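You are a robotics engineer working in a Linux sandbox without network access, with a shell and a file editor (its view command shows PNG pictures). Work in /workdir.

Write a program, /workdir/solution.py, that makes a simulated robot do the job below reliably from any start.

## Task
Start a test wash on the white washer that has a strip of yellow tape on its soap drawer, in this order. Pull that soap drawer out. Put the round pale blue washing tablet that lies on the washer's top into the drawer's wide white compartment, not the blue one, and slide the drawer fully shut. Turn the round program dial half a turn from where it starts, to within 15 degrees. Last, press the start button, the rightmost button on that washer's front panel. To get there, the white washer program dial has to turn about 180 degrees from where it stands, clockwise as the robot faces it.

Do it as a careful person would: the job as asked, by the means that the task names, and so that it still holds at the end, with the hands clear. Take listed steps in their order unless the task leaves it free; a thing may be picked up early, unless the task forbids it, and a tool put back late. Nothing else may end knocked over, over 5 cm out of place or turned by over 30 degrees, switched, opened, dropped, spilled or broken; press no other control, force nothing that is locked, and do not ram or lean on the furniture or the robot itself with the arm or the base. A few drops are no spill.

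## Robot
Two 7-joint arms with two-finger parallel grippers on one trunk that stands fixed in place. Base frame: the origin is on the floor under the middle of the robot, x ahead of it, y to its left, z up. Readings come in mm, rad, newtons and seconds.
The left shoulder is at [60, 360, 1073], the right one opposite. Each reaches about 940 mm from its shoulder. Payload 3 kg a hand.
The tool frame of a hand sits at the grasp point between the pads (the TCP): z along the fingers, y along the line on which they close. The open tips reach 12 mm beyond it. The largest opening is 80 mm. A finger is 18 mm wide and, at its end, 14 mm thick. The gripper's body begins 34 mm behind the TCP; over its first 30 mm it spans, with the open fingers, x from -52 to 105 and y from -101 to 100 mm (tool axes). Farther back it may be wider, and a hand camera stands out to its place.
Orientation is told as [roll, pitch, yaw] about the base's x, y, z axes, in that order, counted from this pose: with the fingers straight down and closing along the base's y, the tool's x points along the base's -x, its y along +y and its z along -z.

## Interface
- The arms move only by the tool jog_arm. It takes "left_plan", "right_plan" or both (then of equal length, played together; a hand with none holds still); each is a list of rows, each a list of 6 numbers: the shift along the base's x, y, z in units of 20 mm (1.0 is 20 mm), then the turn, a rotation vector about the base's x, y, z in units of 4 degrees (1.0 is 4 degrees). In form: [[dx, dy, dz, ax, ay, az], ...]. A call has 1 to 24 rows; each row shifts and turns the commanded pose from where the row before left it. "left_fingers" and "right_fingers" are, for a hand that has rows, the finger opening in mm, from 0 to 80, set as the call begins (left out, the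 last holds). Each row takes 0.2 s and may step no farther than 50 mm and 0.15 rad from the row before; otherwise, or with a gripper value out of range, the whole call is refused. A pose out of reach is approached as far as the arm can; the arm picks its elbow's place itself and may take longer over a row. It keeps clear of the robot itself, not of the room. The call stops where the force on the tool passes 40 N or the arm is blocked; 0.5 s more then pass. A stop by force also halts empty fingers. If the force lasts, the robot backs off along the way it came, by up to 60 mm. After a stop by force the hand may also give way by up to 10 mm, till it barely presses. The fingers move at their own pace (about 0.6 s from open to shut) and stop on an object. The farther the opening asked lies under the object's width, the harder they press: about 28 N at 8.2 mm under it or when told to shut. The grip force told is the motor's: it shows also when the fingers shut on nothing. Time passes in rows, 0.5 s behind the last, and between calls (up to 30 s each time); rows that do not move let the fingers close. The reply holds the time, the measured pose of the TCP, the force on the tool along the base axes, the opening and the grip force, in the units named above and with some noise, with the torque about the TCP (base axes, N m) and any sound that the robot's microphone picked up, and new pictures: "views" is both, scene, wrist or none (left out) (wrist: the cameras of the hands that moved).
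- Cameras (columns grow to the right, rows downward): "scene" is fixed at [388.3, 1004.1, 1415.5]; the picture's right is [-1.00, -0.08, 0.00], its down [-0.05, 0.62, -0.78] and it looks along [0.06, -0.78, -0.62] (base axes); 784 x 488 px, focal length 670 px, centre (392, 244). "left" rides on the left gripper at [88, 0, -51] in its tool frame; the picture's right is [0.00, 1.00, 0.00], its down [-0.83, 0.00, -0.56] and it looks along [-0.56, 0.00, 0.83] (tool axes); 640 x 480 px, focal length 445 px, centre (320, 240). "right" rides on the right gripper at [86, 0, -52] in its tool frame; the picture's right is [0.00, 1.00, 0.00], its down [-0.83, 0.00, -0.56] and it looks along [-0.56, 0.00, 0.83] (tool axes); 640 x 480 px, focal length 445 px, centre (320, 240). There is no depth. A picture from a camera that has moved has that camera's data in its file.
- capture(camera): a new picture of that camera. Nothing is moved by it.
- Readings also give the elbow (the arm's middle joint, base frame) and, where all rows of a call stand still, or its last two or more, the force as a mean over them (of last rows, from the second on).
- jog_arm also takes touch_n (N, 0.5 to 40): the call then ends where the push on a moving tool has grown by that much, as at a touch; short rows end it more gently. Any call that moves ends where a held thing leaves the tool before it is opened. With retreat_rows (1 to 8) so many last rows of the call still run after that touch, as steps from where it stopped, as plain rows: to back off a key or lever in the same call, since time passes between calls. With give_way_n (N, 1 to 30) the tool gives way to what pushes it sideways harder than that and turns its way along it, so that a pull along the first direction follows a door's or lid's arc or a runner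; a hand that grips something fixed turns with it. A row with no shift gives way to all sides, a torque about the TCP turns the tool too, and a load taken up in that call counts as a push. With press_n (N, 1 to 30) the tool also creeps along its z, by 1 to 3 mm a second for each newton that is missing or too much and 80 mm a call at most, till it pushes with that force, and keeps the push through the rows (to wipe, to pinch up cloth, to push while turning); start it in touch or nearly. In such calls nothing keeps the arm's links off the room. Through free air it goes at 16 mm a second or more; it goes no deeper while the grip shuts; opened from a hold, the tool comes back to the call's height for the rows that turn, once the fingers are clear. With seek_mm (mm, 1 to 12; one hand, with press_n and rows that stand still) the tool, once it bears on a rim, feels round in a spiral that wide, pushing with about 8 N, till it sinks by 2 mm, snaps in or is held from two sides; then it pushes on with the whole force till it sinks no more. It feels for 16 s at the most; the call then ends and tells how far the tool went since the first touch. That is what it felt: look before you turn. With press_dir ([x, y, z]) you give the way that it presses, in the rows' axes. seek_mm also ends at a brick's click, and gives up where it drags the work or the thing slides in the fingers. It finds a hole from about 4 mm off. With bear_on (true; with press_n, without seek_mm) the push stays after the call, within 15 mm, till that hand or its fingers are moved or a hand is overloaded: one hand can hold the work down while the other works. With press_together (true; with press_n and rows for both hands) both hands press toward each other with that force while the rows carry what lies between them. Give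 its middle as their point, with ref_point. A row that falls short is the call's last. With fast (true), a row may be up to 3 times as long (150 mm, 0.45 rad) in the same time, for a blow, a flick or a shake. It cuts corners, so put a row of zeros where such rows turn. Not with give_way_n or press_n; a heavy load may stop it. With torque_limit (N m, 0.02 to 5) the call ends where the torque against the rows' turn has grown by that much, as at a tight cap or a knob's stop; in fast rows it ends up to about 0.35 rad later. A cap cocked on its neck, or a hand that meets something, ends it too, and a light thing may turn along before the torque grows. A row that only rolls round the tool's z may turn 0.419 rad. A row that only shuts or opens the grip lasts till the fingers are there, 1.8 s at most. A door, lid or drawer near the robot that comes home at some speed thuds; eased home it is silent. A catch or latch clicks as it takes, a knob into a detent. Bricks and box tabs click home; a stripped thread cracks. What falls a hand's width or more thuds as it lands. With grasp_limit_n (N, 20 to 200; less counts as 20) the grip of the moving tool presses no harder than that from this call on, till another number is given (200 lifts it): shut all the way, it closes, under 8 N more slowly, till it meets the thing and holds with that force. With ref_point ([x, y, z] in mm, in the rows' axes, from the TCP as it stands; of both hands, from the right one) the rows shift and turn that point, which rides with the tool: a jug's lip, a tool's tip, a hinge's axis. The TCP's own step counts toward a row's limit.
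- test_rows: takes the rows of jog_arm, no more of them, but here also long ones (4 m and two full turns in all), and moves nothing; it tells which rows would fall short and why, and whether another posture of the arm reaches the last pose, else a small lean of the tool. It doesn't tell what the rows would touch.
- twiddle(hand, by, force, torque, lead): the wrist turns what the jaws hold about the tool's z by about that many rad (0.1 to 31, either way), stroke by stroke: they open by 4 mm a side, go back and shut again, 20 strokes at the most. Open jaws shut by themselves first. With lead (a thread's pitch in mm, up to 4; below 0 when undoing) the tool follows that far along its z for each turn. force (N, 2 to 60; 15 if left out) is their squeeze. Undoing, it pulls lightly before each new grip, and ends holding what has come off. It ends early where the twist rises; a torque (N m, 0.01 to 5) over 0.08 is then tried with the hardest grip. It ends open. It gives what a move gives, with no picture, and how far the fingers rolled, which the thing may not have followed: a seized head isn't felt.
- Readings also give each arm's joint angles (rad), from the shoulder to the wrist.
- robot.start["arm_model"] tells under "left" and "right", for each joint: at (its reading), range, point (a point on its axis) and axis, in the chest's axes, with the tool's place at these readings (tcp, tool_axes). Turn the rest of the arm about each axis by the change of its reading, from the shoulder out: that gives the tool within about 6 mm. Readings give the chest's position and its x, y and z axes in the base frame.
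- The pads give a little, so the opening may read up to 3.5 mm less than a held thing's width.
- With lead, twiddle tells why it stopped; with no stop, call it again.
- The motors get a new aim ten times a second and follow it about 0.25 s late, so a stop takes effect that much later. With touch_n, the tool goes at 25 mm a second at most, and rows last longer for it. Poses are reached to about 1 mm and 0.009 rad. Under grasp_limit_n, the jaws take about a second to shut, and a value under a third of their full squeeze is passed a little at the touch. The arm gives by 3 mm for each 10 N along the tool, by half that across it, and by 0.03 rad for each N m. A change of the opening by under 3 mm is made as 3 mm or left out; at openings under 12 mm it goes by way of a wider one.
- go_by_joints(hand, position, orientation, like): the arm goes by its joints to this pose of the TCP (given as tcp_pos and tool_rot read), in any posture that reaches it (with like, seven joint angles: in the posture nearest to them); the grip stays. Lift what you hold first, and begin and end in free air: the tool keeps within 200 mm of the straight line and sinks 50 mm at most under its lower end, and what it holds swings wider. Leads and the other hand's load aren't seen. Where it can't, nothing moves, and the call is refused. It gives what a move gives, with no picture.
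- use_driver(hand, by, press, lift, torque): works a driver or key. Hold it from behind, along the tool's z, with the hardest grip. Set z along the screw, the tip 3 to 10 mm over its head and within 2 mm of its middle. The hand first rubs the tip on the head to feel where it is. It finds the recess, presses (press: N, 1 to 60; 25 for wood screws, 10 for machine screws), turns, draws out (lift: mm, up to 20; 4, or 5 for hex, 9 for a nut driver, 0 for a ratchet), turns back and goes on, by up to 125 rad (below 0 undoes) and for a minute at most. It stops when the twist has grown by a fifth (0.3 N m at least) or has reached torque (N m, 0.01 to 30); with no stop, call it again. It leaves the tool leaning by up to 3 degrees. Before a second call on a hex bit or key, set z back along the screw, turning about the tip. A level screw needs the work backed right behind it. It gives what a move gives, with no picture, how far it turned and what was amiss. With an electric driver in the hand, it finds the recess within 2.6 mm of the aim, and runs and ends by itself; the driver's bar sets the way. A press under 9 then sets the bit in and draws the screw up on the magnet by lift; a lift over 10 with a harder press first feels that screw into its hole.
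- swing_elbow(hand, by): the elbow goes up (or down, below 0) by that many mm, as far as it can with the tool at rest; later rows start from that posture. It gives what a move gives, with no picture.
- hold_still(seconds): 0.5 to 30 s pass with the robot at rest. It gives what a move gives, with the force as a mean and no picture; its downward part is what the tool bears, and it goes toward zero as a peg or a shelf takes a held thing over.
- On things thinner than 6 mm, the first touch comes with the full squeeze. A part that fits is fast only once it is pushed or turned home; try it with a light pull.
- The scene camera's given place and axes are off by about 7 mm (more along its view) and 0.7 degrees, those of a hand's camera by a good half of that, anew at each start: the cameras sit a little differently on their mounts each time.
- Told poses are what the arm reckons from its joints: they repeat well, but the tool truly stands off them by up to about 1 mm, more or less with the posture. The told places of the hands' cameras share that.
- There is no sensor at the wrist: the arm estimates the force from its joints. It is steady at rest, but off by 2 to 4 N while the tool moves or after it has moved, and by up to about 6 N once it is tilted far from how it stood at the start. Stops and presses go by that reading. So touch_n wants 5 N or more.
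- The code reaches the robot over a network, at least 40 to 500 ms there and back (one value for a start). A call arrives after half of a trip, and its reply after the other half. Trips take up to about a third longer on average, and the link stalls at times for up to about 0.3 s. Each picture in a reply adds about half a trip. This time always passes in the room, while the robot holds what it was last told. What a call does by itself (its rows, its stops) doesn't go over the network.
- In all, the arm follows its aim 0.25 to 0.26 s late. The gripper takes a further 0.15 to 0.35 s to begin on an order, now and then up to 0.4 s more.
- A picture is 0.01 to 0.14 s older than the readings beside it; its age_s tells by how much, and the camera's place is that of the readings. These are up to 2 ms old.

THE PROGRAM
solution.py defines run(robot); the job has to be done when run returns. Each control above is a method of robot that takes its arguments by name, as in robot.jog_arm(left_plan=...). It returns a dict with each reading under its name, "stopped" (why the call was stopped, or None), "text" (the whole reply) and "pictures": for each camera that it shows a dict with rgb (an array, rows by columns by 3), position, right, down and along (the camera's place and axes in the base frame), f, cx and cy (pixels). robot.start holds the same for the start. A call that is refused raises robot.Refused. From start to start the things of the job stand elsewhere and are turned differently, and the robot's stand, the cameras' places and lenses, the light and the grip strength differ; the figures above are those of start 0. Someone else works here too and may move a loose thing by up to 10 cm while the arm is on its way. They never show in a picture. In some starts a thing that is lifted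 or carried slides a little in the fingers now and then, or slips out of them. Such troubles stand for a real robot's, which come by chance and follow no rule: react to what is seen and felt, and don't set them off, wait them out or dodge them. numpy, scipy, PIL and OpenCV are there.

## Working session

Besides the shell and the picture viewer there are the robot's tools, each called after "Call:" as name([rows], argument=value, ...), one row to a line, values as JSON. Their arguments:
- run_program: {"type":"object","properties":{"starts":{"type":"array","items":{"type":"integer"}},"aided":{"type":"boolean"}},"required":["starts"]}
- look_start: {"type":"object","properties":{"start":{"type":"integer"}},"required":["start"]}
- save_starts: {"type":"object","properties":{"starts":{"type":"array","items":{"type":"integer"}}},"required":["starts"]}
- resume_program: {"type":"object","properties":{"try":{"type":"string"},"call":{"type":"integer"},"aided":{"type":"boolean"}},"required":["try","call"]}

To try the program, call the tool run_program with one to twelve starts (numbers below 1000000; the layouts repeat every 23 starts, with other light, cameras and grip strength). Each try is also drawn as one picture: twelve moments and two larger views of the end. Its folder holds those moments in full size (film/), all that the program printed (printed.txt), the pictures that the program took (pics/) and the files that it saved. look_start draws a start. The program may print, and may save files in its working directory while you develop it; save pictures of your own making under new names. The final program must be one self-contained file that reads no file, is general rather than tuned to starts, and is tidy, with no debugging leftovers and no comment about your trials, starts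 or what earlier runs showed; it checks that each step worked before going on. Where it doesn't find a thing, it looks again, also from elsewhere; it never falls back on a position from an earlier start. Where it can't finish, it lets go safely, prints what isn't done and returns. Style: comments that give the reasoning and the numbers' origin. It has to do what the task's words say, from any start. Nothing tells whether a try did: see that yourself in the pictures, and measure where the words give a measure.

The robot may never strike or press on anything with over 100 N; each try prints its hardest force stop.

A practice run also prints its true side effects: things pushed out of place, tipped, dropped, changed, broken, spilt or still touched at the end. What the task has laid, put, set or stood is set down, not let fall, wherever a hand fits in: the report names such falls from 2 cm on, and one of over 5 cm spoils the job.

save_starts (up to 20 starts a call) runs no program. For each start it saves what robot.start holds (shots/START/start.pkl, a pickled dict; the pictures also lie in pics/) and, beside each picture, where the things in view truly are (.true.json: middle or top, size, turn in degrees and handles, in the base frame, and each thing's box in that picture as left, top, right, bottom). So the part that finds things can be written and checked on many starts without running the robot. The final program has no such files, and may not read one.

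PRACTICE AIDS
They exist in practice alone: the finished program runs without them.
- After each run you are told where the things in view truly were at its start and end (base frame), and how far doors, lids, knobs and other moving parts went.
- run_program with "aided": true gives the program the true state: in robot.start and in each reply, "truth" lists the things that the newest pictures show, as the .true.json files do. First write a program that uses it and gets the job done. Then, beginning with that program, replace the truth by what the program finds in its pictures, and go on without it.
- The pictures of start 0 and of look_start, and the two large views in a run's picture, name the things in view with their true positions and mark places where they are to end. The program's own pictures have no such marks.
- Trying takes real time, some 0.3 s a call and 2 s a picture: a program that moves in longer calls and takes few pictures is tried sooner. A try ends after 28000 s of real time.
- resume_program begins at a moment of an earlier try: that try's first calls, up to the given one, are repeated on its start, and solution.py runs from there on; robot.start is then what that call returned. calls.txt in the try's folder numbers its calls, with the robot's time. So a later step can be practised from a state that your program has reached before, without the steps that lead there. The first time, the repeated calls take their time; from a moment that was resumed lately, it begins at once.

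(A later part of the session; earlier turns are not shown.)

View /workdir/pics/s5.png

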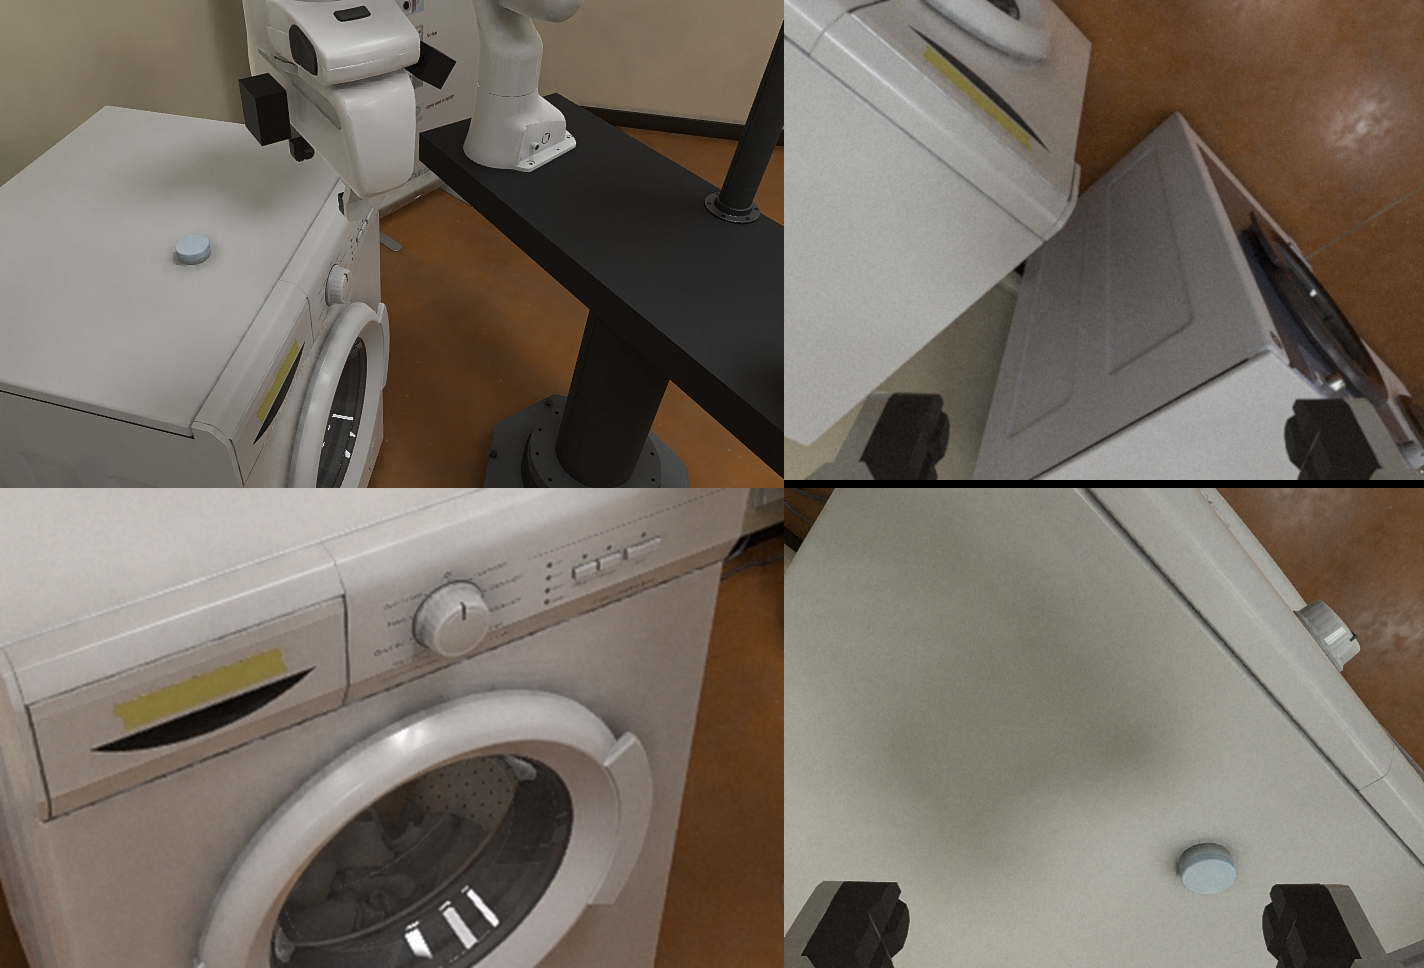

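```bash
mkdir -p /workdir/dev; cd /workdir/dev; cat > kin.py <<'E'
import numpy as np
from scipy.spatial.transform import Rotation as Rot
R0=np.diag([-1.,1.,-1.])
def rpy2R(rpy): return Rot.from_euler('xyz',rpy).as_matrix()@R0
def R2rpy(R):
    import warnings
    with warnings.catch_warnings():
        warnings.simplefilter('ignore')
        return Rot.from_matrix(R@R0).as_euler('xyz')
def unit(v):
    v=np.asarray(v,float); return v/np.linalg.norm(v)
def rot(axis,a):
    x,y,z=axis; K=np.array([[0,-z,y],[z,0,-x],[-y,x,0]])
    return np.eye(3)+np.sin(a)*K+(1-np.cos(a))*K@K
class Arm:
    def __init__(s,start,hand):
        m=start['arm_model'][hand]
        c=np.array(start['chest position']); A=np.array(start['chest axes']).T
        s.at=np.array(m['at']); s.axis=np.array([unit(A@a) for a in m['axis']]); s.pt=np.array(m['point'])@A.T+c
        s.lo,s.hi=np.array(m['range']).T
        s.tcp=A@m['tcp']+c; s.R=Rot.from_matrix(A@np.array(m['tool_axes']).T).as_matrix()
    def fk(s,q):
        R=np.eye(3); t=np.zeros(3); P=[];A=[]
        for i in range(7):
            P.append(R@s.pt[i]+t); A.append(R@s.axis[i])
            r=rot(s.axis[i],q[i]-s.at[i])
            t=t+R@(s.pt[i]-r@s.pt[i]); R=R@r
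        return R@s.tcp+t,R@s.R,np.array(P),np.array(A)
    def ik(s,p,R,q,n=80,center=0.0):
        q=np.array(q,float)
        for _ in range(n):
            p0,Rc,P,A=s.fk(q)
            e=np.r_[(p-p0)/300,Rot.from_matrix(R@Rc.T).as_rotvec()]
            if np.abs(e).max()<1e-3: return q
            J=np.vstack([np.cross(A,p0-P).T/300,A.T])
            dq=J.T@np.linalg.solve(J@J.T+1e-3*np.eye(6),e)
            dq*=min(1,0.4/np.abs(dq).max())
            q=np.clip(q+dq,s.lo+0.02,s.hi-0.02)
        return None
    def margin(s,q): return min((q-s.lo).min(),(s.hi-q).min())
def frame(z,xhint):
    z=unit(z); x=unit(np.array(xhint,float)-z*(z@xhint)); return np.c_[x,np.cross(z,x),z]
E
cat > t1.py <<'E'
import pickle,numpy as np
from kin import *
np.set_printoptions(precision=2,suppress=True,linewidth=200)
st=pickle.load(open('../shots/0/start.pkl','rb'))
a=Arm(st,'left'); rng=np.random.default_rng(0)
def sols(p,R,n=60):
    out=[]
    for i in range(n):
        q=a.ik(np.array(p,float),R,rng.uniform(a.lo,a.hi))
        if q is not None and a.fk(q)[2][3][2]>1000: out.append(q)
    out.sort(key=lambda q:-a.margin(q)); return out
for tilt in (0,20,45,60):
  for up in (1,-1):
    for x in (519,380):
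        t=np.radians(tilt); R=frame([np.cos(t),0,-np.sin(t)],np.array([0,0,up]))
        o=sols([x,521,778],R)
        print(tilt,up,x,len(o))
        for q in o[:2]: P=a.fk(q)[2]; print('   ',q,round(a.margin(q),2),P[3],P[5])
E
python3 t1.py
```

```text
0 1 519 19
    [-1.66  1.12  0.77  2.46  2.13  1.07 -0.55] 0.57 [  88.57  674.03 1157.76] [311.98 567.4  852.76]
    [ 1.45 -1.14 -2.36  2.46  2.12  1.04 -0.57] 0.51 [  80.77  676.45 1150.7 ] [311.95 568.54 851.99]
0 1 380 22
    [-2.21  1.17  0.73  2.7   1.68  0.86 -0.55] 0.34 [ -85.23  644.96 1138.63] [172.98 566.88 853.08]
    [-1.93  0.97  0.59  2.71  1.79  1.15 -0.5 ] 0.33 [  -2.19  656.72 1194.24] [172.9  563.16 855.27]
0 -1 519 16
    [ 0.99  1.47 -0.78  2.55 -2.55  1.68 -2.07] 0.26 [ 284.3   123.86 1046.65] [311.95 443.64 820.19]
    [ 1.1   1.58 -0.79  2.54 -2.46  1.59 -1.97] 0.15 [ 256.43  106.1  1012.01] [311.87 440.03 812.7 ]
0 -1 380 14
    [-0.66  0.76 -0.24  2.78  2.24  1.95 -3.33] 0.26 [ 266.57  544.64 1245.94] [172.98 537.55 864.5 ]
    [ 0.84  1.45 -0.5   2.8  -2.37  2.07 -2.05] 0.24 [ 304.92  146.25 1039.97] [172.94 443.03 819.03]
20 1 519 11
    [ 1.58 -0.88 -2.28  2.48  2.51  0.78 -0.53] 0.35 [ 124.17  637.26 1233.09] [350.38 565.73 920.01]
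    [ 1.58 -0.87 -2.29  2.49  2.51  0.79 -0.52] 0.35 [ 125.99  635.83 1234.83] [350.5  565.15 920.33]
20 1 380 27
    [-2.31  1.19  0.95  2.7   2.22  0.43 -0.88] 0.33 [-100.13  635.26 1145.03] [204.71 588.66 901.7 ]
    [ 0.86 -1.15 -2.19  2.71  2.21  0.47 -0.83] 0.33 [ -90.32  637.21 1157.57] [205.74 586.06 904.5 ]
20 -1 519 18
    [-1.26  0.67  0.63  2.52  2.54  0.94 -3.43] 0.21 [ 183.17  580.05 1280.51] [353.28 546.42 928.02]
    [-0.36  0.51 -0.11  2.57  2.66  1.19 -3.06] 0.21 [ 267.85  448.59 1308.89] [354.45 513.82 931.32]
20 -1 380 28
    [-1.08  0.46  0.19  2.84  2.3   1.26 -3.32] 0.19 [ 174.59  539.04 1320.94] [215.1  536.79 930.22]
    [-1.    0.45  0.13  2.85  2.32  1.28 -3.3 ] 0.19 [ 183.29  531.55 1322.07] [215.22 535.04 930.56]
45 1 519 14
    [-2.48 -0.69  2.24  2.49  2.52  0.81  0.78] 0.34 [ 289.66  262.53 1283.93] [417.03 459.45 968.8 ]
    [-0.24  0.43 -0.11  2.42  2.58  0.54  0.28] 0.28 [ 257.35  417.77 1326.8 ] [432.3  496.92 984.11]
45 1 380 23
    [-1.31  0.33  0.64  2.75  2.54  0.57 -0.13] 0.28 [ 150.44  507.02 1350.25] [295.24 532.92 986.01]
    [ 1.47 -0.49 -2.23  2.72  2.63  0.46 -0.4 ] 0.24 [ 105.4   558.96 1327.93] [290.93 555.2  981.7 ]
45 -1 519 21
    [-2.46 -0.71  2.22  2.5   2.53  0.82 -2.35] 0.34 [ 289.99  256.69 1280.77] [416.26 458.29 968.17]
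    [ 0.07  0.46 -0.39  2.44  2.55  0.6  -2.72] 0.31 [ 269.19  377.24 1323.3 ] [429.47 485.02 981.24]
45 -1 380 13
    [ 1.82 -0.34 -2.49  2.75  2.54  0.57 -3.28] 0.29 [ 149.32  508.34 1349.9 ] [295.27 533.34 986.05]
    [-1.32  0.33  0.65  2.75  2.54  0.57 -3.28] 0.29 [ 149.51  508.13 1349.96] [295.28 533.27 986.05]
60 1 519 36
    [ 0.24  0.5  -0.47  2.36  2.2   0.35  0.87] 0.67 [ 279.36  345.27 1314.62] [464.59 453.73 985.64]
    [ 0.09  0.48 -0.33  2.34  2.22  0.29  0.79] 0.64 [ 275.89  367.91 1318.04] [469.07 458.51 988.22]
60 1 380 30
    [-0.7   0.27  0.23  2.66  2.5   0.3   0.17] 0.36 [ 195.43  449.17 1356.54] [ 351.7   506.19 1000.67]
    [-0.34  0.26 -0.09  2.68  2.43  0.36  0.31] 0.36 [ 207.56  420.37 1358.08] [349.13 494.52 999.24]
60 -1 519 15
    [ 1.48 -0.99 -2.16  2.37 -2.19  0.38  1.09] 0.67 [ 101.83  654.08 1208.59] [380.09 598.88 936.86]
    [ 0.42  0.55 -0.64  2.38  2.17  0.43 -2.17] 0.66 [ 283.34  313.76 1306.89] [458.81 448.5  982.29]
60 -1 380 23
    [ 1.01 -0.96 -2.14  2.69 -2.42  0.37  1.02] 0.35 [ -31.57  637.67 1218.31] [236.38 595.75 934.14]
    [-2.17  1.    1.01  2.7  -2.39  0.41  0.95] 0.34 [ -44.41  638.9  1206.87] [232.16 592.57 931.79]
```

```bash
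cd /workdir; cat > dev/helpers.py <<'E'
class Bot:
    def __init__(s,robot):
        s.r=robot; s.last=robot.start
        s.arm={h:Arm(robot.start,h) for h in ('left','right')} if 'arm_model' in robot.start else {}
    def pose(s,h): return np.array(s.last[h+'_tcp_pos'],float),rpy2R(s.last[h+'_tool_rot'])
    def show(s,h,tag=''):
        l=s.last
        print(tag,'t',l['clock'],l[h+'_tcp_pos'],l[h+'_tool_rot'],'F',l[h+'_wrist_force'],'M',l[h+'_moment'],'gap',l[h+'_finger_gap'],l[h+'_gripper_force'],'q',l[h+'_joint angles'],'stop',l['stopped'])
        extra=[x for x in l['text'].split('\n') if not x.startswith(('left_','right_','clock','chest'))]
        if extra: print('   ',extra)
    def move(s,h,p,R=None,fingers=None,step=30,astep=0.12,views='none',still=0,**kw):
        p0,Ra=s.pose(h); R=Ra if R is None else R
        d=np.array(p,float)-p0; w=Rot.from_matrix(R@Ra.T).as_rotvec()
        n=max(1,int(np.ceil(max(np.linalg.norm(d)/step,np.linalg.norm(w)/astep))))
        rows=[list(np.r_[d/n/20,np.degrees(w)/n/4])]*n+[[0]*6]*still
        while rows:
            a={h+'_plan':rows[:24]}; rows=rows[24:]
            if fingers is not None: a[h+'_fingers']=fingers
            s.last=s.r.jog_arm(views='none' if rows else views,**a,**kw)
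            if s.last['stopped']: break
        s.show(h,'move')
        return s.last
    def joints(s,h,p,R,like):
        s.last=s.r.go_by_joints(hand=h,position=[float(x) for x in p],orientation=[float(x) for x in R2rpy(R)],like=[float(x) for x in like]); s.show(h,'joints')
def tilted(deg,up=1):
    t=np.radians(deg); return frame([np.cos(t),0,-np.sin(t)],np.array([0,0,up]))
E
cat > dev/e1.py <<'E'
def run(robot):
    b=Bot(robot); h='left'
    b.joints(h,[420,500,900],tilted(0),[-1.66,1.0,0.77,2.46,2.13,1.07,-0.55])
    b.move(h,[400,521,790],tilted(0),views='both')
    b.move(h,[470,521,760],tilted(0),views='both')
    b.move(h,[470,521,720],tilted(0),views='wrist')
    b.move(h,[450,521,740],tilted(-20),views='both')
    b.move(h,[440,331,777],tilted(0),views='both')
    b.move(h,[460,170,777],tilted(0),fingers=0,views='both')
    b.move(h,[400,331,800],tilted(0),fingers=80,views='both')
E
cat dev/kin.py dev/helpers.py dev/e1.py > solution.py
```

```text
(no output)
```

Call:
run_program(starts=[0], aided=true)

```text
start 0: the program ran to its end; ended at 17 s after 8 calls; force stops 0; side effects: none; picture: runs/004_start0/film.png
truly, at the start (base frame, mm): white washer soap drawer middle [574.0, 531.0, 770.0], slid to 0.0 (shut 0.0, open 170.0); washing tablet middle [687.0, 395.0, 857.0], turned -90.0 degrees; white washer program dial middle [508.0, 331.0, 777.0], turned to 0.0 degrees (shut 0.0, open 324.0); white washer start button middle [517.0, 153.0, 772.0], slid to -0.0 (shut 0.0, open 2.0); masking tape strip middle [518.0, 522.0, 792.0], turned -90.0 degrees; white washer no spin button middle [517.0, 186.0, 772.0], slid to -0.0 (shut 0.0, open 2.0); white washer rinse plus button middle [517.0, 209.0, 772.0], slid to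 -0.0 (shut 0.0, open 2.0)
truly, at the end (base frame, mm): white washer soap drawer middle [574.0, 531.0, 770.0], slid to 0.0 (shut 0.0, open 170.0); washing tablet middle [687.0, 395.0, 857.0], turned -90.0 degrees; white washer program dial middle [508.0, 331.0, 777.0], turned to 0.0 degrees (shut 0.0, open 324.0); white washer start button middle [517.0, 153.0, 772.0], slid to -0.0 (shut 0.0, open 2.0); masking tape strip middle [518.0, 522.0, 792.0], turned -90.0 degrees; white washer rinse plus button middle [517.0, 209.0, 772.0], slid to -0.0 (shut 0.0, open 2.0); white washer no spin button middle [517.0, 186.0, 772.0], slid to -0.0 (shut 0.0, open 2.0); white washer door middle [526.0, 337.0, 468.0], turned to 0.0 degrees (shut 0.0, open 135.0)
truly, parts that move: white washer soap drawer slides from 0 (shut) to 170 (open) mm: 0 at the start, 0 to 0 on the way, 0 at the end; white washer program dial turns from 0 (shut) to 324 (open) degrees: 0 at the start, 0 to 0 on the way, 0 at the end; white washer start button slides from 0 (shut) to 2 (open) mm: -0 at the start, -0 to -0 on the way, -0 at the end; white washer no spin button slides from 0 (shut) to 2 (open) mm: -0 at the start, -0 to -0 on the way, -0 at the end; white washer rinse plus button slides from 0 (shut) to 2 (open) mm: -0 at the start, -0 to -0 on the way, -0 at the end; white washer door turns from 0 (shut) to 135 (open) degrees: 0 at the start, 0 to 0 on the way, 0 at the end
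joints t 4.4 [420.1, 499.9, 900.4] [-2.033, 1.571, 1.107] F [-0.3, 3.8, -0.3] M [-0.45, -0.24, -0.44] gap 79.9 0.1 q [-2.103, 0.522, 1.134, 2.946, 2.182, 1.199, -0.297] stop None
move t 6.0 [400.3, 520.5, 789.6] [-2.543, 1.564, 0.595] F [0.5, 3.8, 0.5] M [-0.43, -0.14, -0.23] gap 79.9 0.0 q [-1.847, 0.925, 0.611, 2.709, 1.881, 1.194, -0.487] stop None
    ["left joints allow a turn about the tool's z of: [3.316, -2.618]"]
move t 7.8 [469.4, 521.6, 759.9] [-0.518, 1.569, 2.629] F [-0.7, 3.4, -0.8] M [-0.53, -0.25, -0.37] gap 79.9 0.1 q [-1.695, 1.089, 0.658, 2.531, 2.028, 1.147, -0.545] stop None
    ["left joints allow a turn about the tool's z of: [3.316, -2.793]"]
move t 9.4 [470.2, 520.8, 719.9] [1.172, 1.564, -1.972] F [0.2, 3.6, 0.5] M [-0.57, -0.27, -0.27] gap 79.9 0.0 q [-1.637, 1.192, 0.583, 2.435, 1.974, 1.166, -0.543] stop None
    ["left joints allow a turn about the tool's z of: [3.316, -2.793]"]
move t 10.9 [449.7, 521.7, 740.6] [3.138, 1.222, 0.0] F [0.9, 3.3, -1.0] M [-0.28, -0.39, -0.57] gap 79.9 0.1 q [-1.707, 1.349, 0.494, 2.354, 1.627, 1.45, -0.531] stop None
    ["left joints allow a turn about the tool's z of: [3.142, -2.443]"]
move t 12.5 [448.1, 482.6, 747.9] [-3.136, 1.295, 0.009] F [-0.5, 3.9, 0.2] M [-0.51, -0.13, -0.32] gap 79.9 0.0 q [-1.695, 1.325, 0.508, 2.457, 1.707, 1.403, -0.625] stop None
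    ["left hand out of reach, approached as far as the arm can: row 2 (row 2: the arm would meet the robot's body; short by 16.0 mm and 0.035 rad)", "left joints allow a turn about the tool's z of: [2.967, -2.618]"]
move t 14.8 [448.1, 482.9, 747.8] [-3.136, 1.295, 0.007] F [-0.5, 4.0, 0.1] M [-0.5, -0.15, -0.33] gap 0.0 22.4 q [-1.693, 1.325, 0.508, 2.456, 1.705, 1.403, -0.625] stop None
    ["left hand out of reach, approached as far as the arm can: row 1 (row 1: the arm would meet the robot's body; short by 29.0 mm and 0.017 rad)", "left joints allow a turn about the tool's z of: [2.967, -2.618]"]
move t 16.7 [448.1, 482.9, 747.8] [-3.136, 1.295, 0.007] F [-0.6, 4.0, 0.1] M [-0.5, -0.15, -0.31] gap 79.6 0.1 q [-1.693, 1.325, 0.508, 2.456, 1.705, 1.403, -0.625] stop None
    ["left hand out of reach, approached as far as the arm can: row 1 (row 1: the arm would meet the robot's body; short by 28.0 mm and 0.052 rad)", "left joints allow a turn about the tool's z of: [2.967, -2.618]"]
```

```bash
cd /workdir; ls runs/004_start0 runs/004_start0/*/; cat runs/004_start0/calls.txt; cat > dev/mont.py <<'E'
import sys
from PIL import Image,ImageDraw
out=sys.argv[1]; cols=int(sys.argv[2]); sc=float(sys.argv[3]); fs=sys.argv[4:]
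ims=[Image.open(f).convert('RGB') for f in fs]
w=int(max(i.width for i in ims)*sc); h=int(max(i.height for i in ims)*sc)
m=Image.new('RGB',(w*cols,h*((len(ims)+cols-1)//cols)))
for k,(i,f) in enumerate(zip(ims,fs)):
    j=i.resize((int(i.width*sc),int(i.height*sc)),Image.LANCZOS); ImageDraw.Draw(j).text((3,3),'/'.join(f.split('/')[-3:]),fill=(255,0,0))
    m.paste(j,((k%cols)*w,(k//cols)*h))
m.save(out)
E
python3 dev/mont.py pics/m.png 2 1 $(ls runs/004_start0/pics/*left.png | sed -n 2,5p)
```

```text
runs/004_start0:
calls.txt
film
film.png
pics
printed.txt
solution.py

runs/004_start0/film/:
00_0s.png
01_6s.png
02_6s.png
03_8s.png
04_11s.png
05_11s.png
06_13s.png
07_13s.png
08_15s.png
09_17s.png
10_17s.png
11_17s.png

runs/004_start0/pics/:
000_left.json
000_left.png
000_right.json
000_right.png
000_scene.json
000_scene.png
002_left.json
002_left.png
002_scene.json
002_scene.png
003_left.json
003_left.png
003_scene.json
003_scene.png
004_left.json
004_left.png
005_left.json
005_left.png
005_scene.json
005_scene.png
006_left.json
006_left.png
006_scene.json
006_scene.png
007_left.json
007_left.png
007_scene.json
007_scene.png
008_left.json
008_left.png
008_scene.json
008_scene.png
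1 4.4 s go_by_joints
2 6.0 s jog_arm
3 7.8 s jog_arm
4 9.4 s jog_arm
5 10.9 s jog_arm
6 12.5 s jog_arm
7 14.8 s jog_arm
8 16.7 s jog_arm
```

View /workdir/pics/m.png

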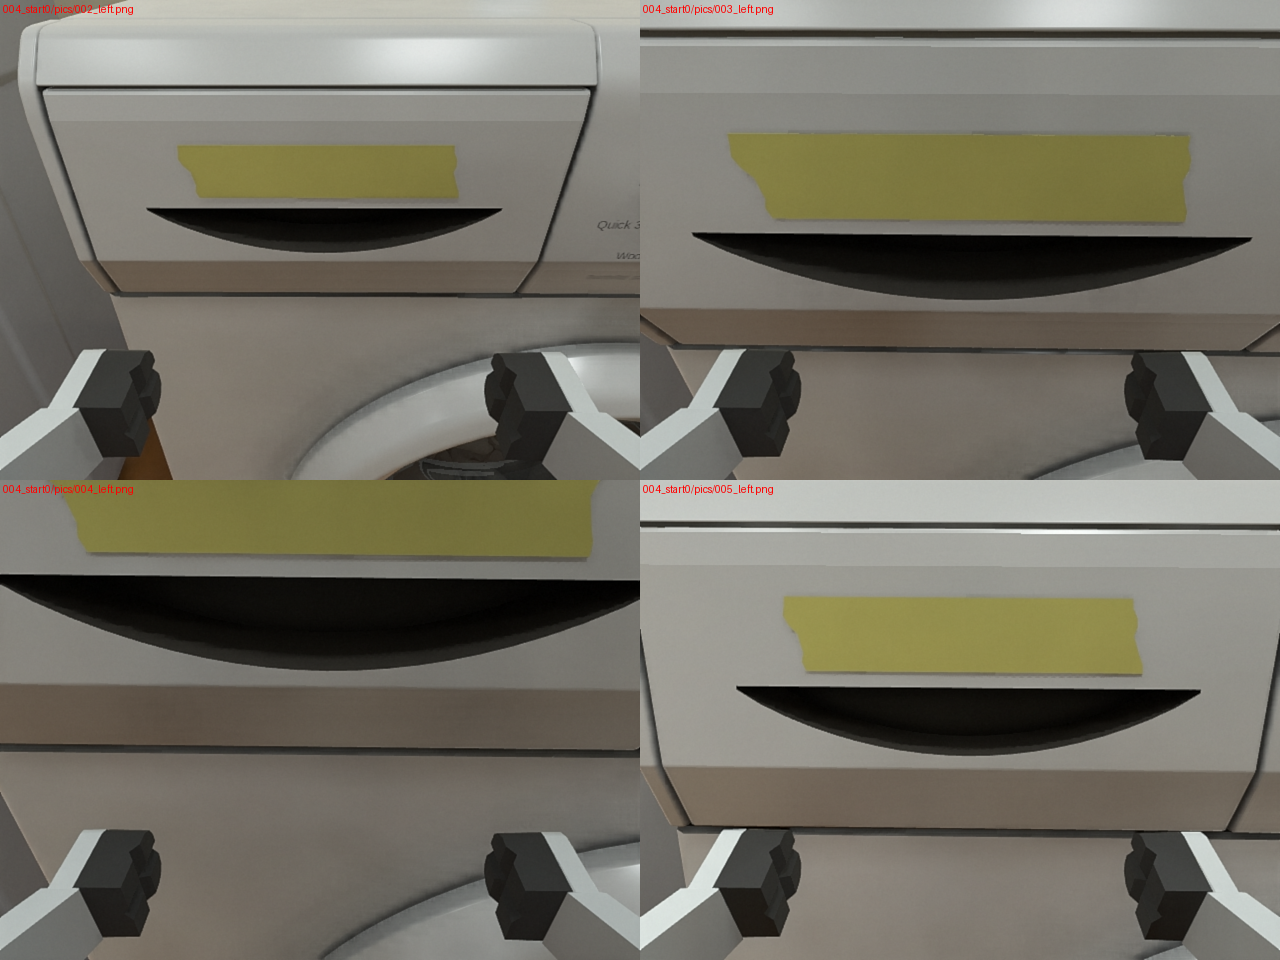

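View /workdir/runs/004_start0/film.png

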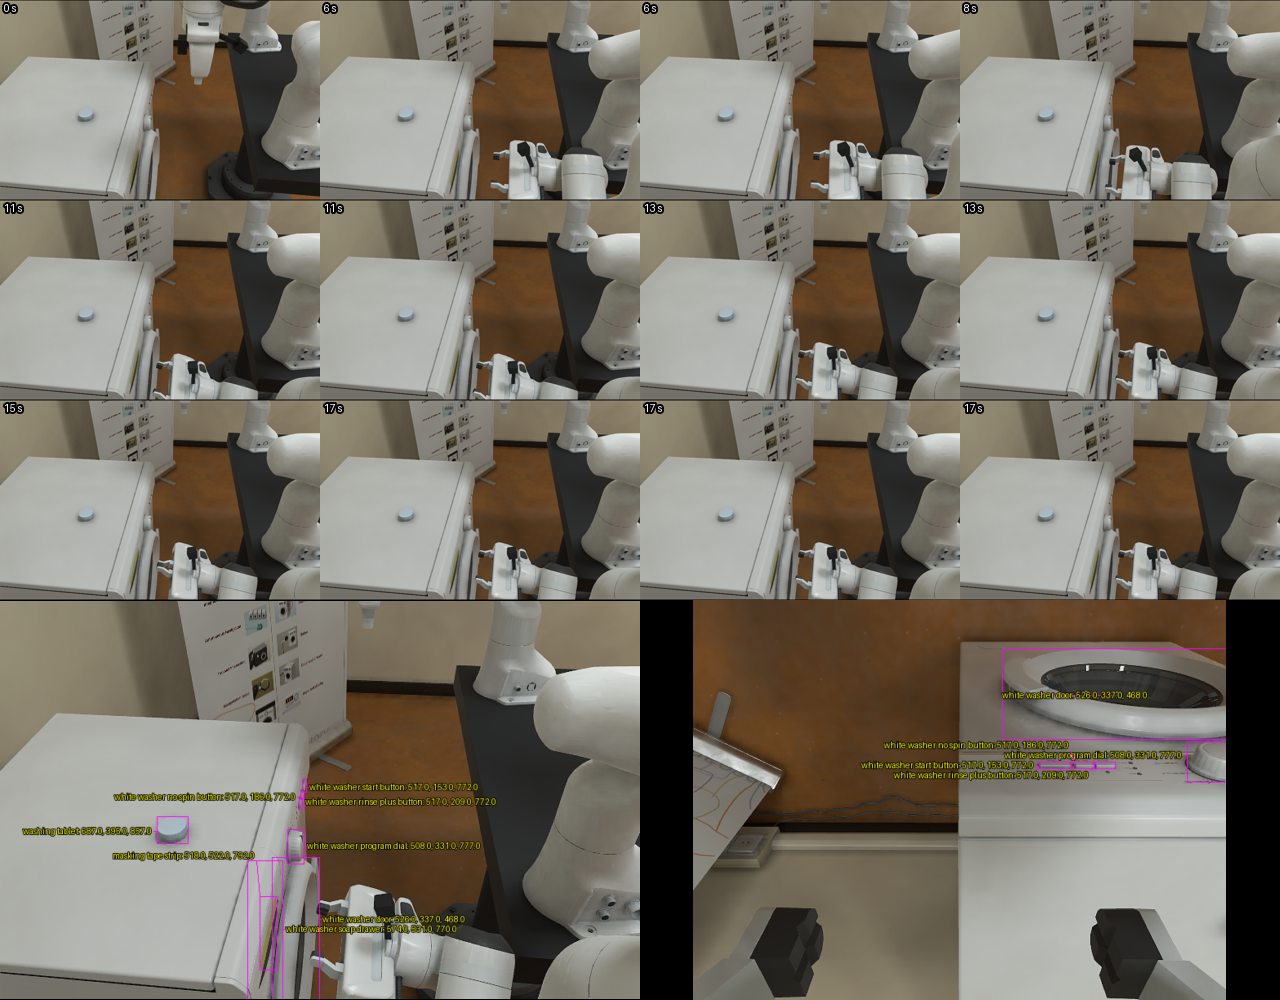

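```bash
cd /workdir; cat > dev/rect.py <<'E'
import json,sys,numpy as np,cv2
def load(f):
    c=json.load(open(f.replace('.png','.json'))); c={k:np.array(v) if isinstance(v,list) else v for k,v in c.items()}
    c['rgb']=cv2.imread(f)[:,:,::-1].copy(); return c
def proj(c,P):
    d=np.asarray(P,float)-c['position']; z=d@c['along']
    return np.stack([c['cx']+c['f']*(d@c['right'])/z,c['cy']+c['f']*(d@c['down'])/z],-1)
def ray(c,u,v): return c['along']+(u-c['cx'])/c['f']*c['right']+(v-c['cy'])/c['f']*c['down']
def hit(c,u,v,ax,val):
    r=ray(c,u,v); return c['position']+r*(val-c['position'][ax])/r[ax]
def tri(obs):
    A=np.zeros((3,3));b=np.zeros(3)
    for c,u,v in obs:
        r=ray(c,u,v); r/=np.linalg.norm(r); M=np.eye(3)-np.outer(r,r); A+=M; b+=M@c['position']
    return np.linalg.solve(A,b)
def rect(c,x,y0,y1,z0,z1,s=4,gam=1,grid=10):
    Y,Z=np.meshgrid(np.arange(y0,y1,-1/s),np.arange(z0,z1,-1/s))
    uv=proj(c,np.stack([np.full_like(Y,x),Y,Z],-1)).astype(np.float32)-0.5
    im=cv2.remap(c['rgb'],uv[...,0],uv[...,1],cv2.INTER_CUBIC)
    im=(255*(im/255.)**gam).astype(np.uint8)
    for y in range(int(y1)//grid*grid+grid,int(y0),grid):
        cv2.line(im,(int((y0-y)*s),0),(int((y0-y)*s),6),(255,0,0)); 
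        if y%(2*grid)==0: cv2.putText(im,str(y),(int((y0-y)*s)-12,18),0,0.35,(255,0,0))
    for z in range(int(z1)//grid*grid+grid,int(z0),grid):
        cv2.line(im,(0,int((z0-z)*s)),(6,int((z0-z)*s)),(255,0,0)); cv2.putText(im,str(z),(8,int((z0-z)*s)+4),0,0.35,(255,0,0))
    return im
E
cd dev; python3 -c "
from rect import *
C=[load(f'../runs/004_start0/pics/00{i}_left.png') for i in (2,3,4,5)]
ims=[rect(c,519,660,390,850,700,s=3,gam=0.6) for c in C]
cv2.imwrite('../pics/m.png',np.vstack([np.hstack(ims[:2]),np.hstack(ims[2:])])[:,:,::-1])
print(tri([(C[0],147,209),(C[1],52,233),(C[3],97,207)]))
print(tri([(C[0],502,209),(C[1],612,238),(C[3],561,210)]))
print(tri([(C[0],324,252),(C[1],335,299),(C[2],335,190),(C[3],330,275)]))
print(tri([(C[0],324,261),(C[1],335,312),(C[2],335,207),(C[3],330,289)]))
print(tri([(C[0],324,293),(C[1],335,349),(C[2],335,268),(C[3],330,349)]))
print(tri([(C[0],324,122),(C[1],335,95),(C[3],330,87)]))
print(tri([(C[0],324,90),(C[1],335,41),(C[3],330,51)]))
"

```

```text
[521.57984706 597.31861567 778.97334338]
[521.71925886 439.74639444 777.98837628]
[521.9691357  517.76536497 754.37428509]
[521.54792471 517.70909284 749.37187828]
[532.40682992 517.10264639 720.20879775]
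[519.82618855 518.64641752 818.08844046]
[523.26086171 518.6821133  829.13686242]
```

View /workdir/pics/m.png

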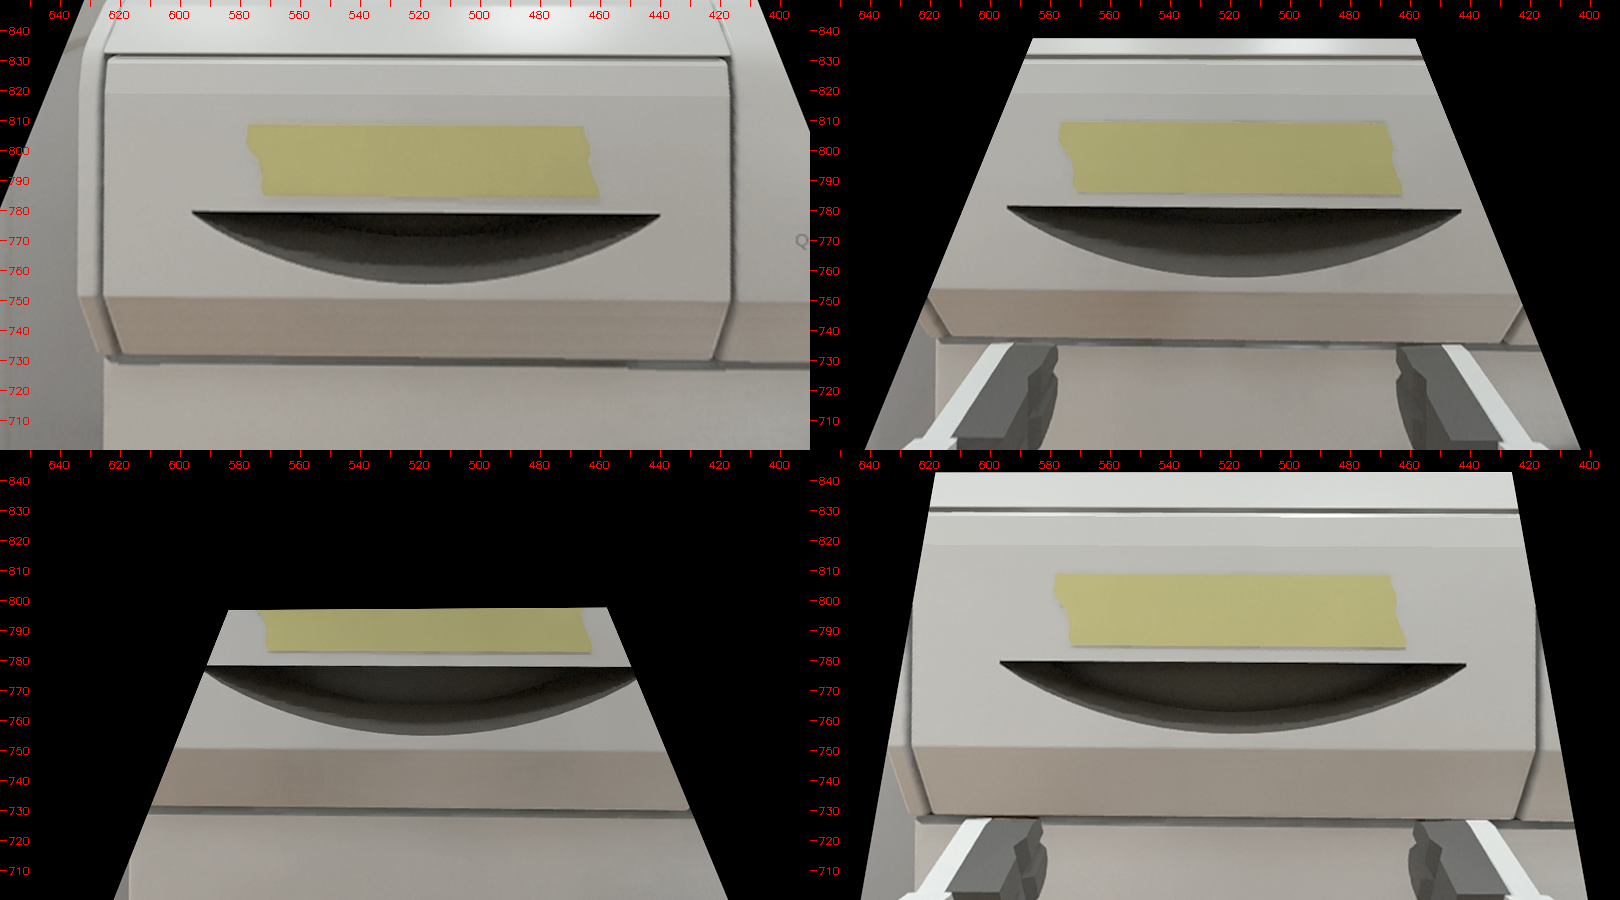

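```bash
cd /workdir; cat > dev/e2.py <<'E'
def run(robot):
    b=Bot(robot); h='left'; R=tilted(0)
    b.joints(h,[440,521,860],R,[-1.66,1.0,0.77,2.46,2.13,1.07,-0.55])
    b.move(h,[490,521,815],R,fingers=0)
    print('face'); b.move(h,[520,521,815],R,step=2,touch_n=6)
    b.move(h,[490,521,815],R)
    b.move(h,[490,521,765],R,views='wrist')
    print('depth'); b.move(h,[538,521,765],R,step=2,touch_n=6,views='both')
    x=b.pose(h)[0][0]
    for dx in (3,8,13):
        b.move(h,[x-dx,521,765],R,still=2)
        print('up',dx); b.move(h,[x-dx,521,785],R,step=1,touch_n=6,views='wrist')
        b.move(h,[x-dx,521,765],R,still=2)
        print('down',dx); b.move(h,[x-dx,521,750],R,step=1,touch_n=6)
        b.move(h,[x-dx,521,765],R,still=2)
    b.move(h,[480,521,765],R,views='both')
E
cat dev/kin.py dev/helpers.py dev/e2.py > solution.py; sed -i "s/l\[h+'_gripper_force'\],'q',l\[h+'_joint angles'\],/l[h+'_gripper_force'],*(('q',l[h+'_joint angles']) if tag=='joints' else ()),/; s/if not x.startswith(('left_','right_','clock','chest'))/if not x.startswith(('left_','right_','clock','chest','left joints allow','right joints allow'))/" dev/helpers.py; cat dev/kin.py dev/helpers.py dev/e2.py > solution.py
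```

```text
(no output)
```

Call:
run_program(starts=[0], aided=true)

```text
start 0: the program ran to its end; ended at 45 s after 22 calls; force stops 0; side effects: none; picture: runs/005_start0/film.png
truly, at the start (base frame, mm): white washer soap drawer middle [574.0, 531.0, 770.0], slid to 0.0 (shut 0.0, open 170.0); washing tablet middle [687.0, 395.0, 857.0], turned -90.0 degrees; white washer program dial middle [508.0, 331.0, 777.0], turned to 0.0 degrees (shut 0.0, open 324.0); white washer start button middle [517.0, 153.0, 772.0], slid to -0.0 (shut 0.0, open 2.0); masking tape strip middle [518.0, 522.0, 792.0], turned -90.0 degrees; white washer no spin button middle [517.0, 186.0, 772.0], slid to -0.0 (shut 0.0, open 2.0); white washer rinse plus button middle [517.0, 209.0, 772.0], slid to -0.0 (shut 0.0, open 2.0)
truly, at the end (base frame, mm): white washer soap drawer middle [574.0, 531.0, 770.0], slid to -0.0 (shut 0.0, open 170.0); washing tablet middle [687.0, 395.0, 857.0], turned -90.0 degrees; white washer program dial middle [508.0, 331.0, 777.0], turned to 0.0 degrees (shut 0.0, open 324.0); white washer start button middle [517.0, 153.0, 772.0], slid to -0.0 (shut 0.0, open 2.0); masking tape strip middle [518.0, 522.0, 792.0], turned -90.0 degrees; white washer rinse plus button middle [517.0, 209.0, 772.0], slid to -0.0 (shut 0.0, open 2.0); white washer no spin button middle [517.0, 186.0, 772.0], slid to -0.0 (shut 0.0, open 2.0); white washer door middle [526.0, 337.0, 468.0], turned to 0.0 degrees (shut 0.0, open 135.0)
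truly, parts that move: white washer soap drawer slides from 0 (shut) to 170 (open) mm: 0 at the start, 0 to 0.4 on the way, -0 at the end; white washer program dial turns from 0 (shut) to 324 (open) degrees: 0 at the start, 0 to 0 on the way, 0 at the end; white washer start button slides from 0 (shut) to 2 (open) mm: -0 at the start, -0 to -0 on the way, -0 at the end; white washer no spin button slides from 0 (shut) to 2 (open) mm: -0 at the start, -0 to -0 on the way, -0 at the end; white washer rinse plus button slides from 0 (shut) to 2 (open) mm: -0 at the start, -0 to -0 on the way, -0 at the end; white washer door turns from 0 (shut) to 135 (open) degrees: 0 at the start, 0 to 0 on the way, 0 at the end
.833] F [1.0, 3.7, -2.2] M [-0.31, -0.33, -0.34] gap 0.0 21.9 stop stopped in row 3 (left hand): the force on the tool changed by as much as was asked; the commanded pose now lies on the row's line, as far along as the tool got
    ["stopped in row 3 (left hand): the force on the tool changed by as much as was asked; the commanded pose now lies on the row's line, as far along as the tool got"]
move t 30.4 [524.6, 520.0, 764.9] [1.194, 1.569, -1.944] F [0.3, 4.2, -1.4] M [-0.47, -0.36, -0.42] gap 0.0 21.8 stop None
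down 8
move t 33.0 [525.0, 521.2, 758.5] [1.182, 1.569, -1.955] F [-0.9, 3.5, 0.9] M [-0.43, -0.01, -0.13] gap 0.0 21.5 stop stopped in row 9 (left hand): the force on the tool changed by as much as was asked; the commanded pose now lies on the row's line, as far along as the tool got
    ["stopped in row 9 (left hand): the force on the tool changed by as much as was asked; the commanded pose now lies on the row's line, as far along as the tool got"]
move t 34.5 [525.0, 520.5, 764.9] [-1.25, 1.566, 1.888] F [-1.0, 4.5, -1.9] M [-0.46, -0.31, -0.46] gap 0.0 21.7 stop None
move t 35.9 [520.4, 521.6, 765.0] [-2.986, 1.567, 0.155] F [1.3, 3.4, -0.3] M [-0.35, -0.14, -0.27] gap 0.0 21.8 stop None
up 13
move t 37.4 [520.5, 521.6, 765.0] [-2.882, 1.567, 0.26] F [1.1, 2.7, -0.9] M [-0.35, -0.02, -0.19] gap 0.0 22.0 stop stopped in row 3 (left hand): the force on the tool changed by as much as was asked; the commanded pose now lies on the row's line, as far along as the tool got
    ["stopped in row 3 (left hand): the force on the tool changed by as much as was asked; the commanded pose now lies on the row's line, as far along as the tool got"]
move t 39.0 [520.4, 520.6, 765.2] [-2.998, 1.568, 0.143] F [0.4, 3.1, 0.3] M [-0.28, -0.11, -0.23] gap 0.0 21.9 stop None
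down 13
move t 41.8 [520.5, 520.9, 758.4] [-0.031, 1.567, 3.114] F [-0.1, 4.6, -0.5] M [-0.42, -0.23, -0.43] gap 0.0 22.4 stop stopped in row 10 (left hand): the force on the tool changed by as much as was asked; the commanded pose now lies on the row's line, as far along as the tool got
    ["stopped in row 10 (left hand): the force on the tool changed by as much as was asked; the commanded pose now lies on the row's line, as far along as the tool got"]
move t 43.2 [519.4, 520.6, 764.7] [-2.993, 1.567, 0.15] F [-1.2, 4.2, -0.7] M [-0.58, -0.22, -0.31] gap 0.0 22.1 stop None
move t 44.4 [480.2, 520.9, 765.5] [-2.222, 1.571, 0.914] F [0.9, 3.9, 0.8] M [-0.47, -0.06, -0.27] gap 0.0 21.3 stop None
```

```bash
cd /workdir; grep -v '^    \["stopped' runs/005_start0/printed.txt | cut -c1-170; python3 dev/mont.py pics/m.png 3 0.8 $(ls runs/005_start0/pics/*left.png | sed -n 2,7p)
```

```text
joints t 4.1 [439.7, 521.2, 860.0] [-0.415, 1.571, 2.726] F [-0.5, 3.2, -1.0] M [-0.38, -0.35, -0.43] gap 79.9 0.1 q [-1.909, 0.71, 0.901, 2.796, 2.115, 1.155, -0.382] st
move t 6.0 [490.6, 521.0, 815.6] [1.705, 1.568, -1.433] F [-0.7, 2.8, -0.8] M [-0.43, -0.35, -0.22] gap 0.0 21.8 stop None
face
move t 8.9 [506.2, 519.9, 814.6] [-0.576, 1.571, 2.569] F [-2.0, 5.1, -0.9] M [-0.35, -0.28, -0.61] gap 0.0 21.6 stop stopped in row 10 (left hand): the force on the tool
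move t 10.0 [490.8, 521.9, 816.0] [0.068, 1.571, -3.079] F [1.0, 3.9, -0.1] M [-0.49, -0.09, -0.37] gap 0.0 21.5 stop None
move t 11.2 [489.3, 520.3, 764.2] [-1.866, 1.568, 1.278] F [-0.4, 3.9, -0.2] M [-0.38, -0.04, -0.41] gap 0.0 22.2 stop None
depth
move t 17.3 [533.3, 520.3, 764.0] [-1.134, 1.569, 2.009] F [-2.3, 4.4, 1.2] M [-0.58, -0.08, -0.55] gap 0.0 21.3 stop stopped in row 24 (left hand): the force on the tool
move t 18.7 [530.2, 522.1, 764.6] [1.328, 1.571, -1.817] F [0.9, 4.0, -5.1] M [-0.34, -0.39, -0.34] gap 0.0 22.0 stop None
up 3
move t 20.2 [530.7, 522.0, 764.6] [1.934, 1.569, -1.213] F [0.9, 4.3, -2.9] M [-0.44, -0.22, -0.4] gap 0.0 21.7 stop stopped in row 3 (left hand): the force on the tool c
move t 21.9 [530.3, 521.2, 764.7] [1.527, 1.57, -1.611] F [-0.9, 6.3, -5.0] M [-0.48, -0.2, -0.56] gap 0.0 21.9 stop None
down 3
move t 24.6 [529.8, 520.4, 758.8] [1.082, 1.569, -2.054] F [0.2, 4.5, -1.4] M [-0.33, -0.27, -0.33] gap 0.0 21.9 stop stopped in row 10 (left hand): the force on the tool
move t 26.0 [530.7, 521.6, 764.4] [1.17, 1.569, -1.976] F [-0.6, 4.4, -1.3] M [-0.55, -0.24, -0.51] gap 0.0 22.2 stop None
move t 27.4 [525.9, 521.4, 764.9] [1.04, 1.571, -2.105] F [1.0, 3.8, -4.4] M [-0.18, -0.21, -0.18] gap 0.0 22.0 stop None
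up 8
move t 28.8 [525.7, 521.3, 764.9] [1.314, 1.571, -1.833] F [1.0, 3.7, -2.2] M [-0.31, -0.33, -0.34] gap 0.0 21.9 stop stopped in row 3 (left hand): the force on the tool 
move t 30.4 [524.6, 520.0, 764.9] [1.194, 1.569, -1.944] F [0.3, 4.2, -1.4] M [-0.47, -0.36, -0.42] gap 0.0 21.8 stop None
down 8
move t 33.0 [525.0, 521.2, 758.5] [1.182, 1.569, -1.955] F [-0.9, 3.5, 0.9] M [-0.43, -0.01, -0.13] gap 0.0 21.5 stop stopped in row 9 (left hand): the force on the tool 
move t 34.5 [525.0, 520.5, 764.9] [-1.25, 1.566, 1.888] F [-1.0, 4.5, -1.9] M [-0.46, -0.31, -0.46] gap 0.0 21.7 stop None
move t 35.9 [520.4, 521.6, 765.0] [-2.986, 1.567, 0.155] F [1.3, 3.4, -0.3] M [-0.35, -0.14, -0.27] gap 0.0 21.8 stop None
up 13
move t 37.4 [520.5, 521.6, 765.0] [-2.882, 1.567, 0.26] F [1.1, 2.7, -0.9] M [-0.35, -0.02, -0.19] gap 0.0 22.0 stop stopped in row 3 (left hand): the force on the tool c
move t 39.0 [520.4, 520.6, 765.2] [-2.998, 1.568, 0.143] F [0.4, 3.1, 0.3] M [-0.28, -0.11, -0.23] gap 0.0 21.9 stop None
down 13
move t 41.8 [520.5, 520.9, 758.4] [-0.031, 1.567, 3.114] F [-0.1, 4.6, -0.5] M [-0.42, -0.23, -0.43] gap 0.0 22.4 stop stopped in row 10 (left hand): the force on the too
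move t 43.2 [519.4, 520.6, 764.7] [-2.993, 1.567, 0.15] F [-1.2, 4.2, -0.7] M [-0.58, -0.22, -0.31] gap 0.0 22.1 stop None
move t 44.4 [480.2, 520.9, 765.5] [-2.222, 1.571, 0.914] F [0.9, 3.9, 0.8] M [-0.47, -0.06, -0.27] gap 0.0 21.3 stop None
```

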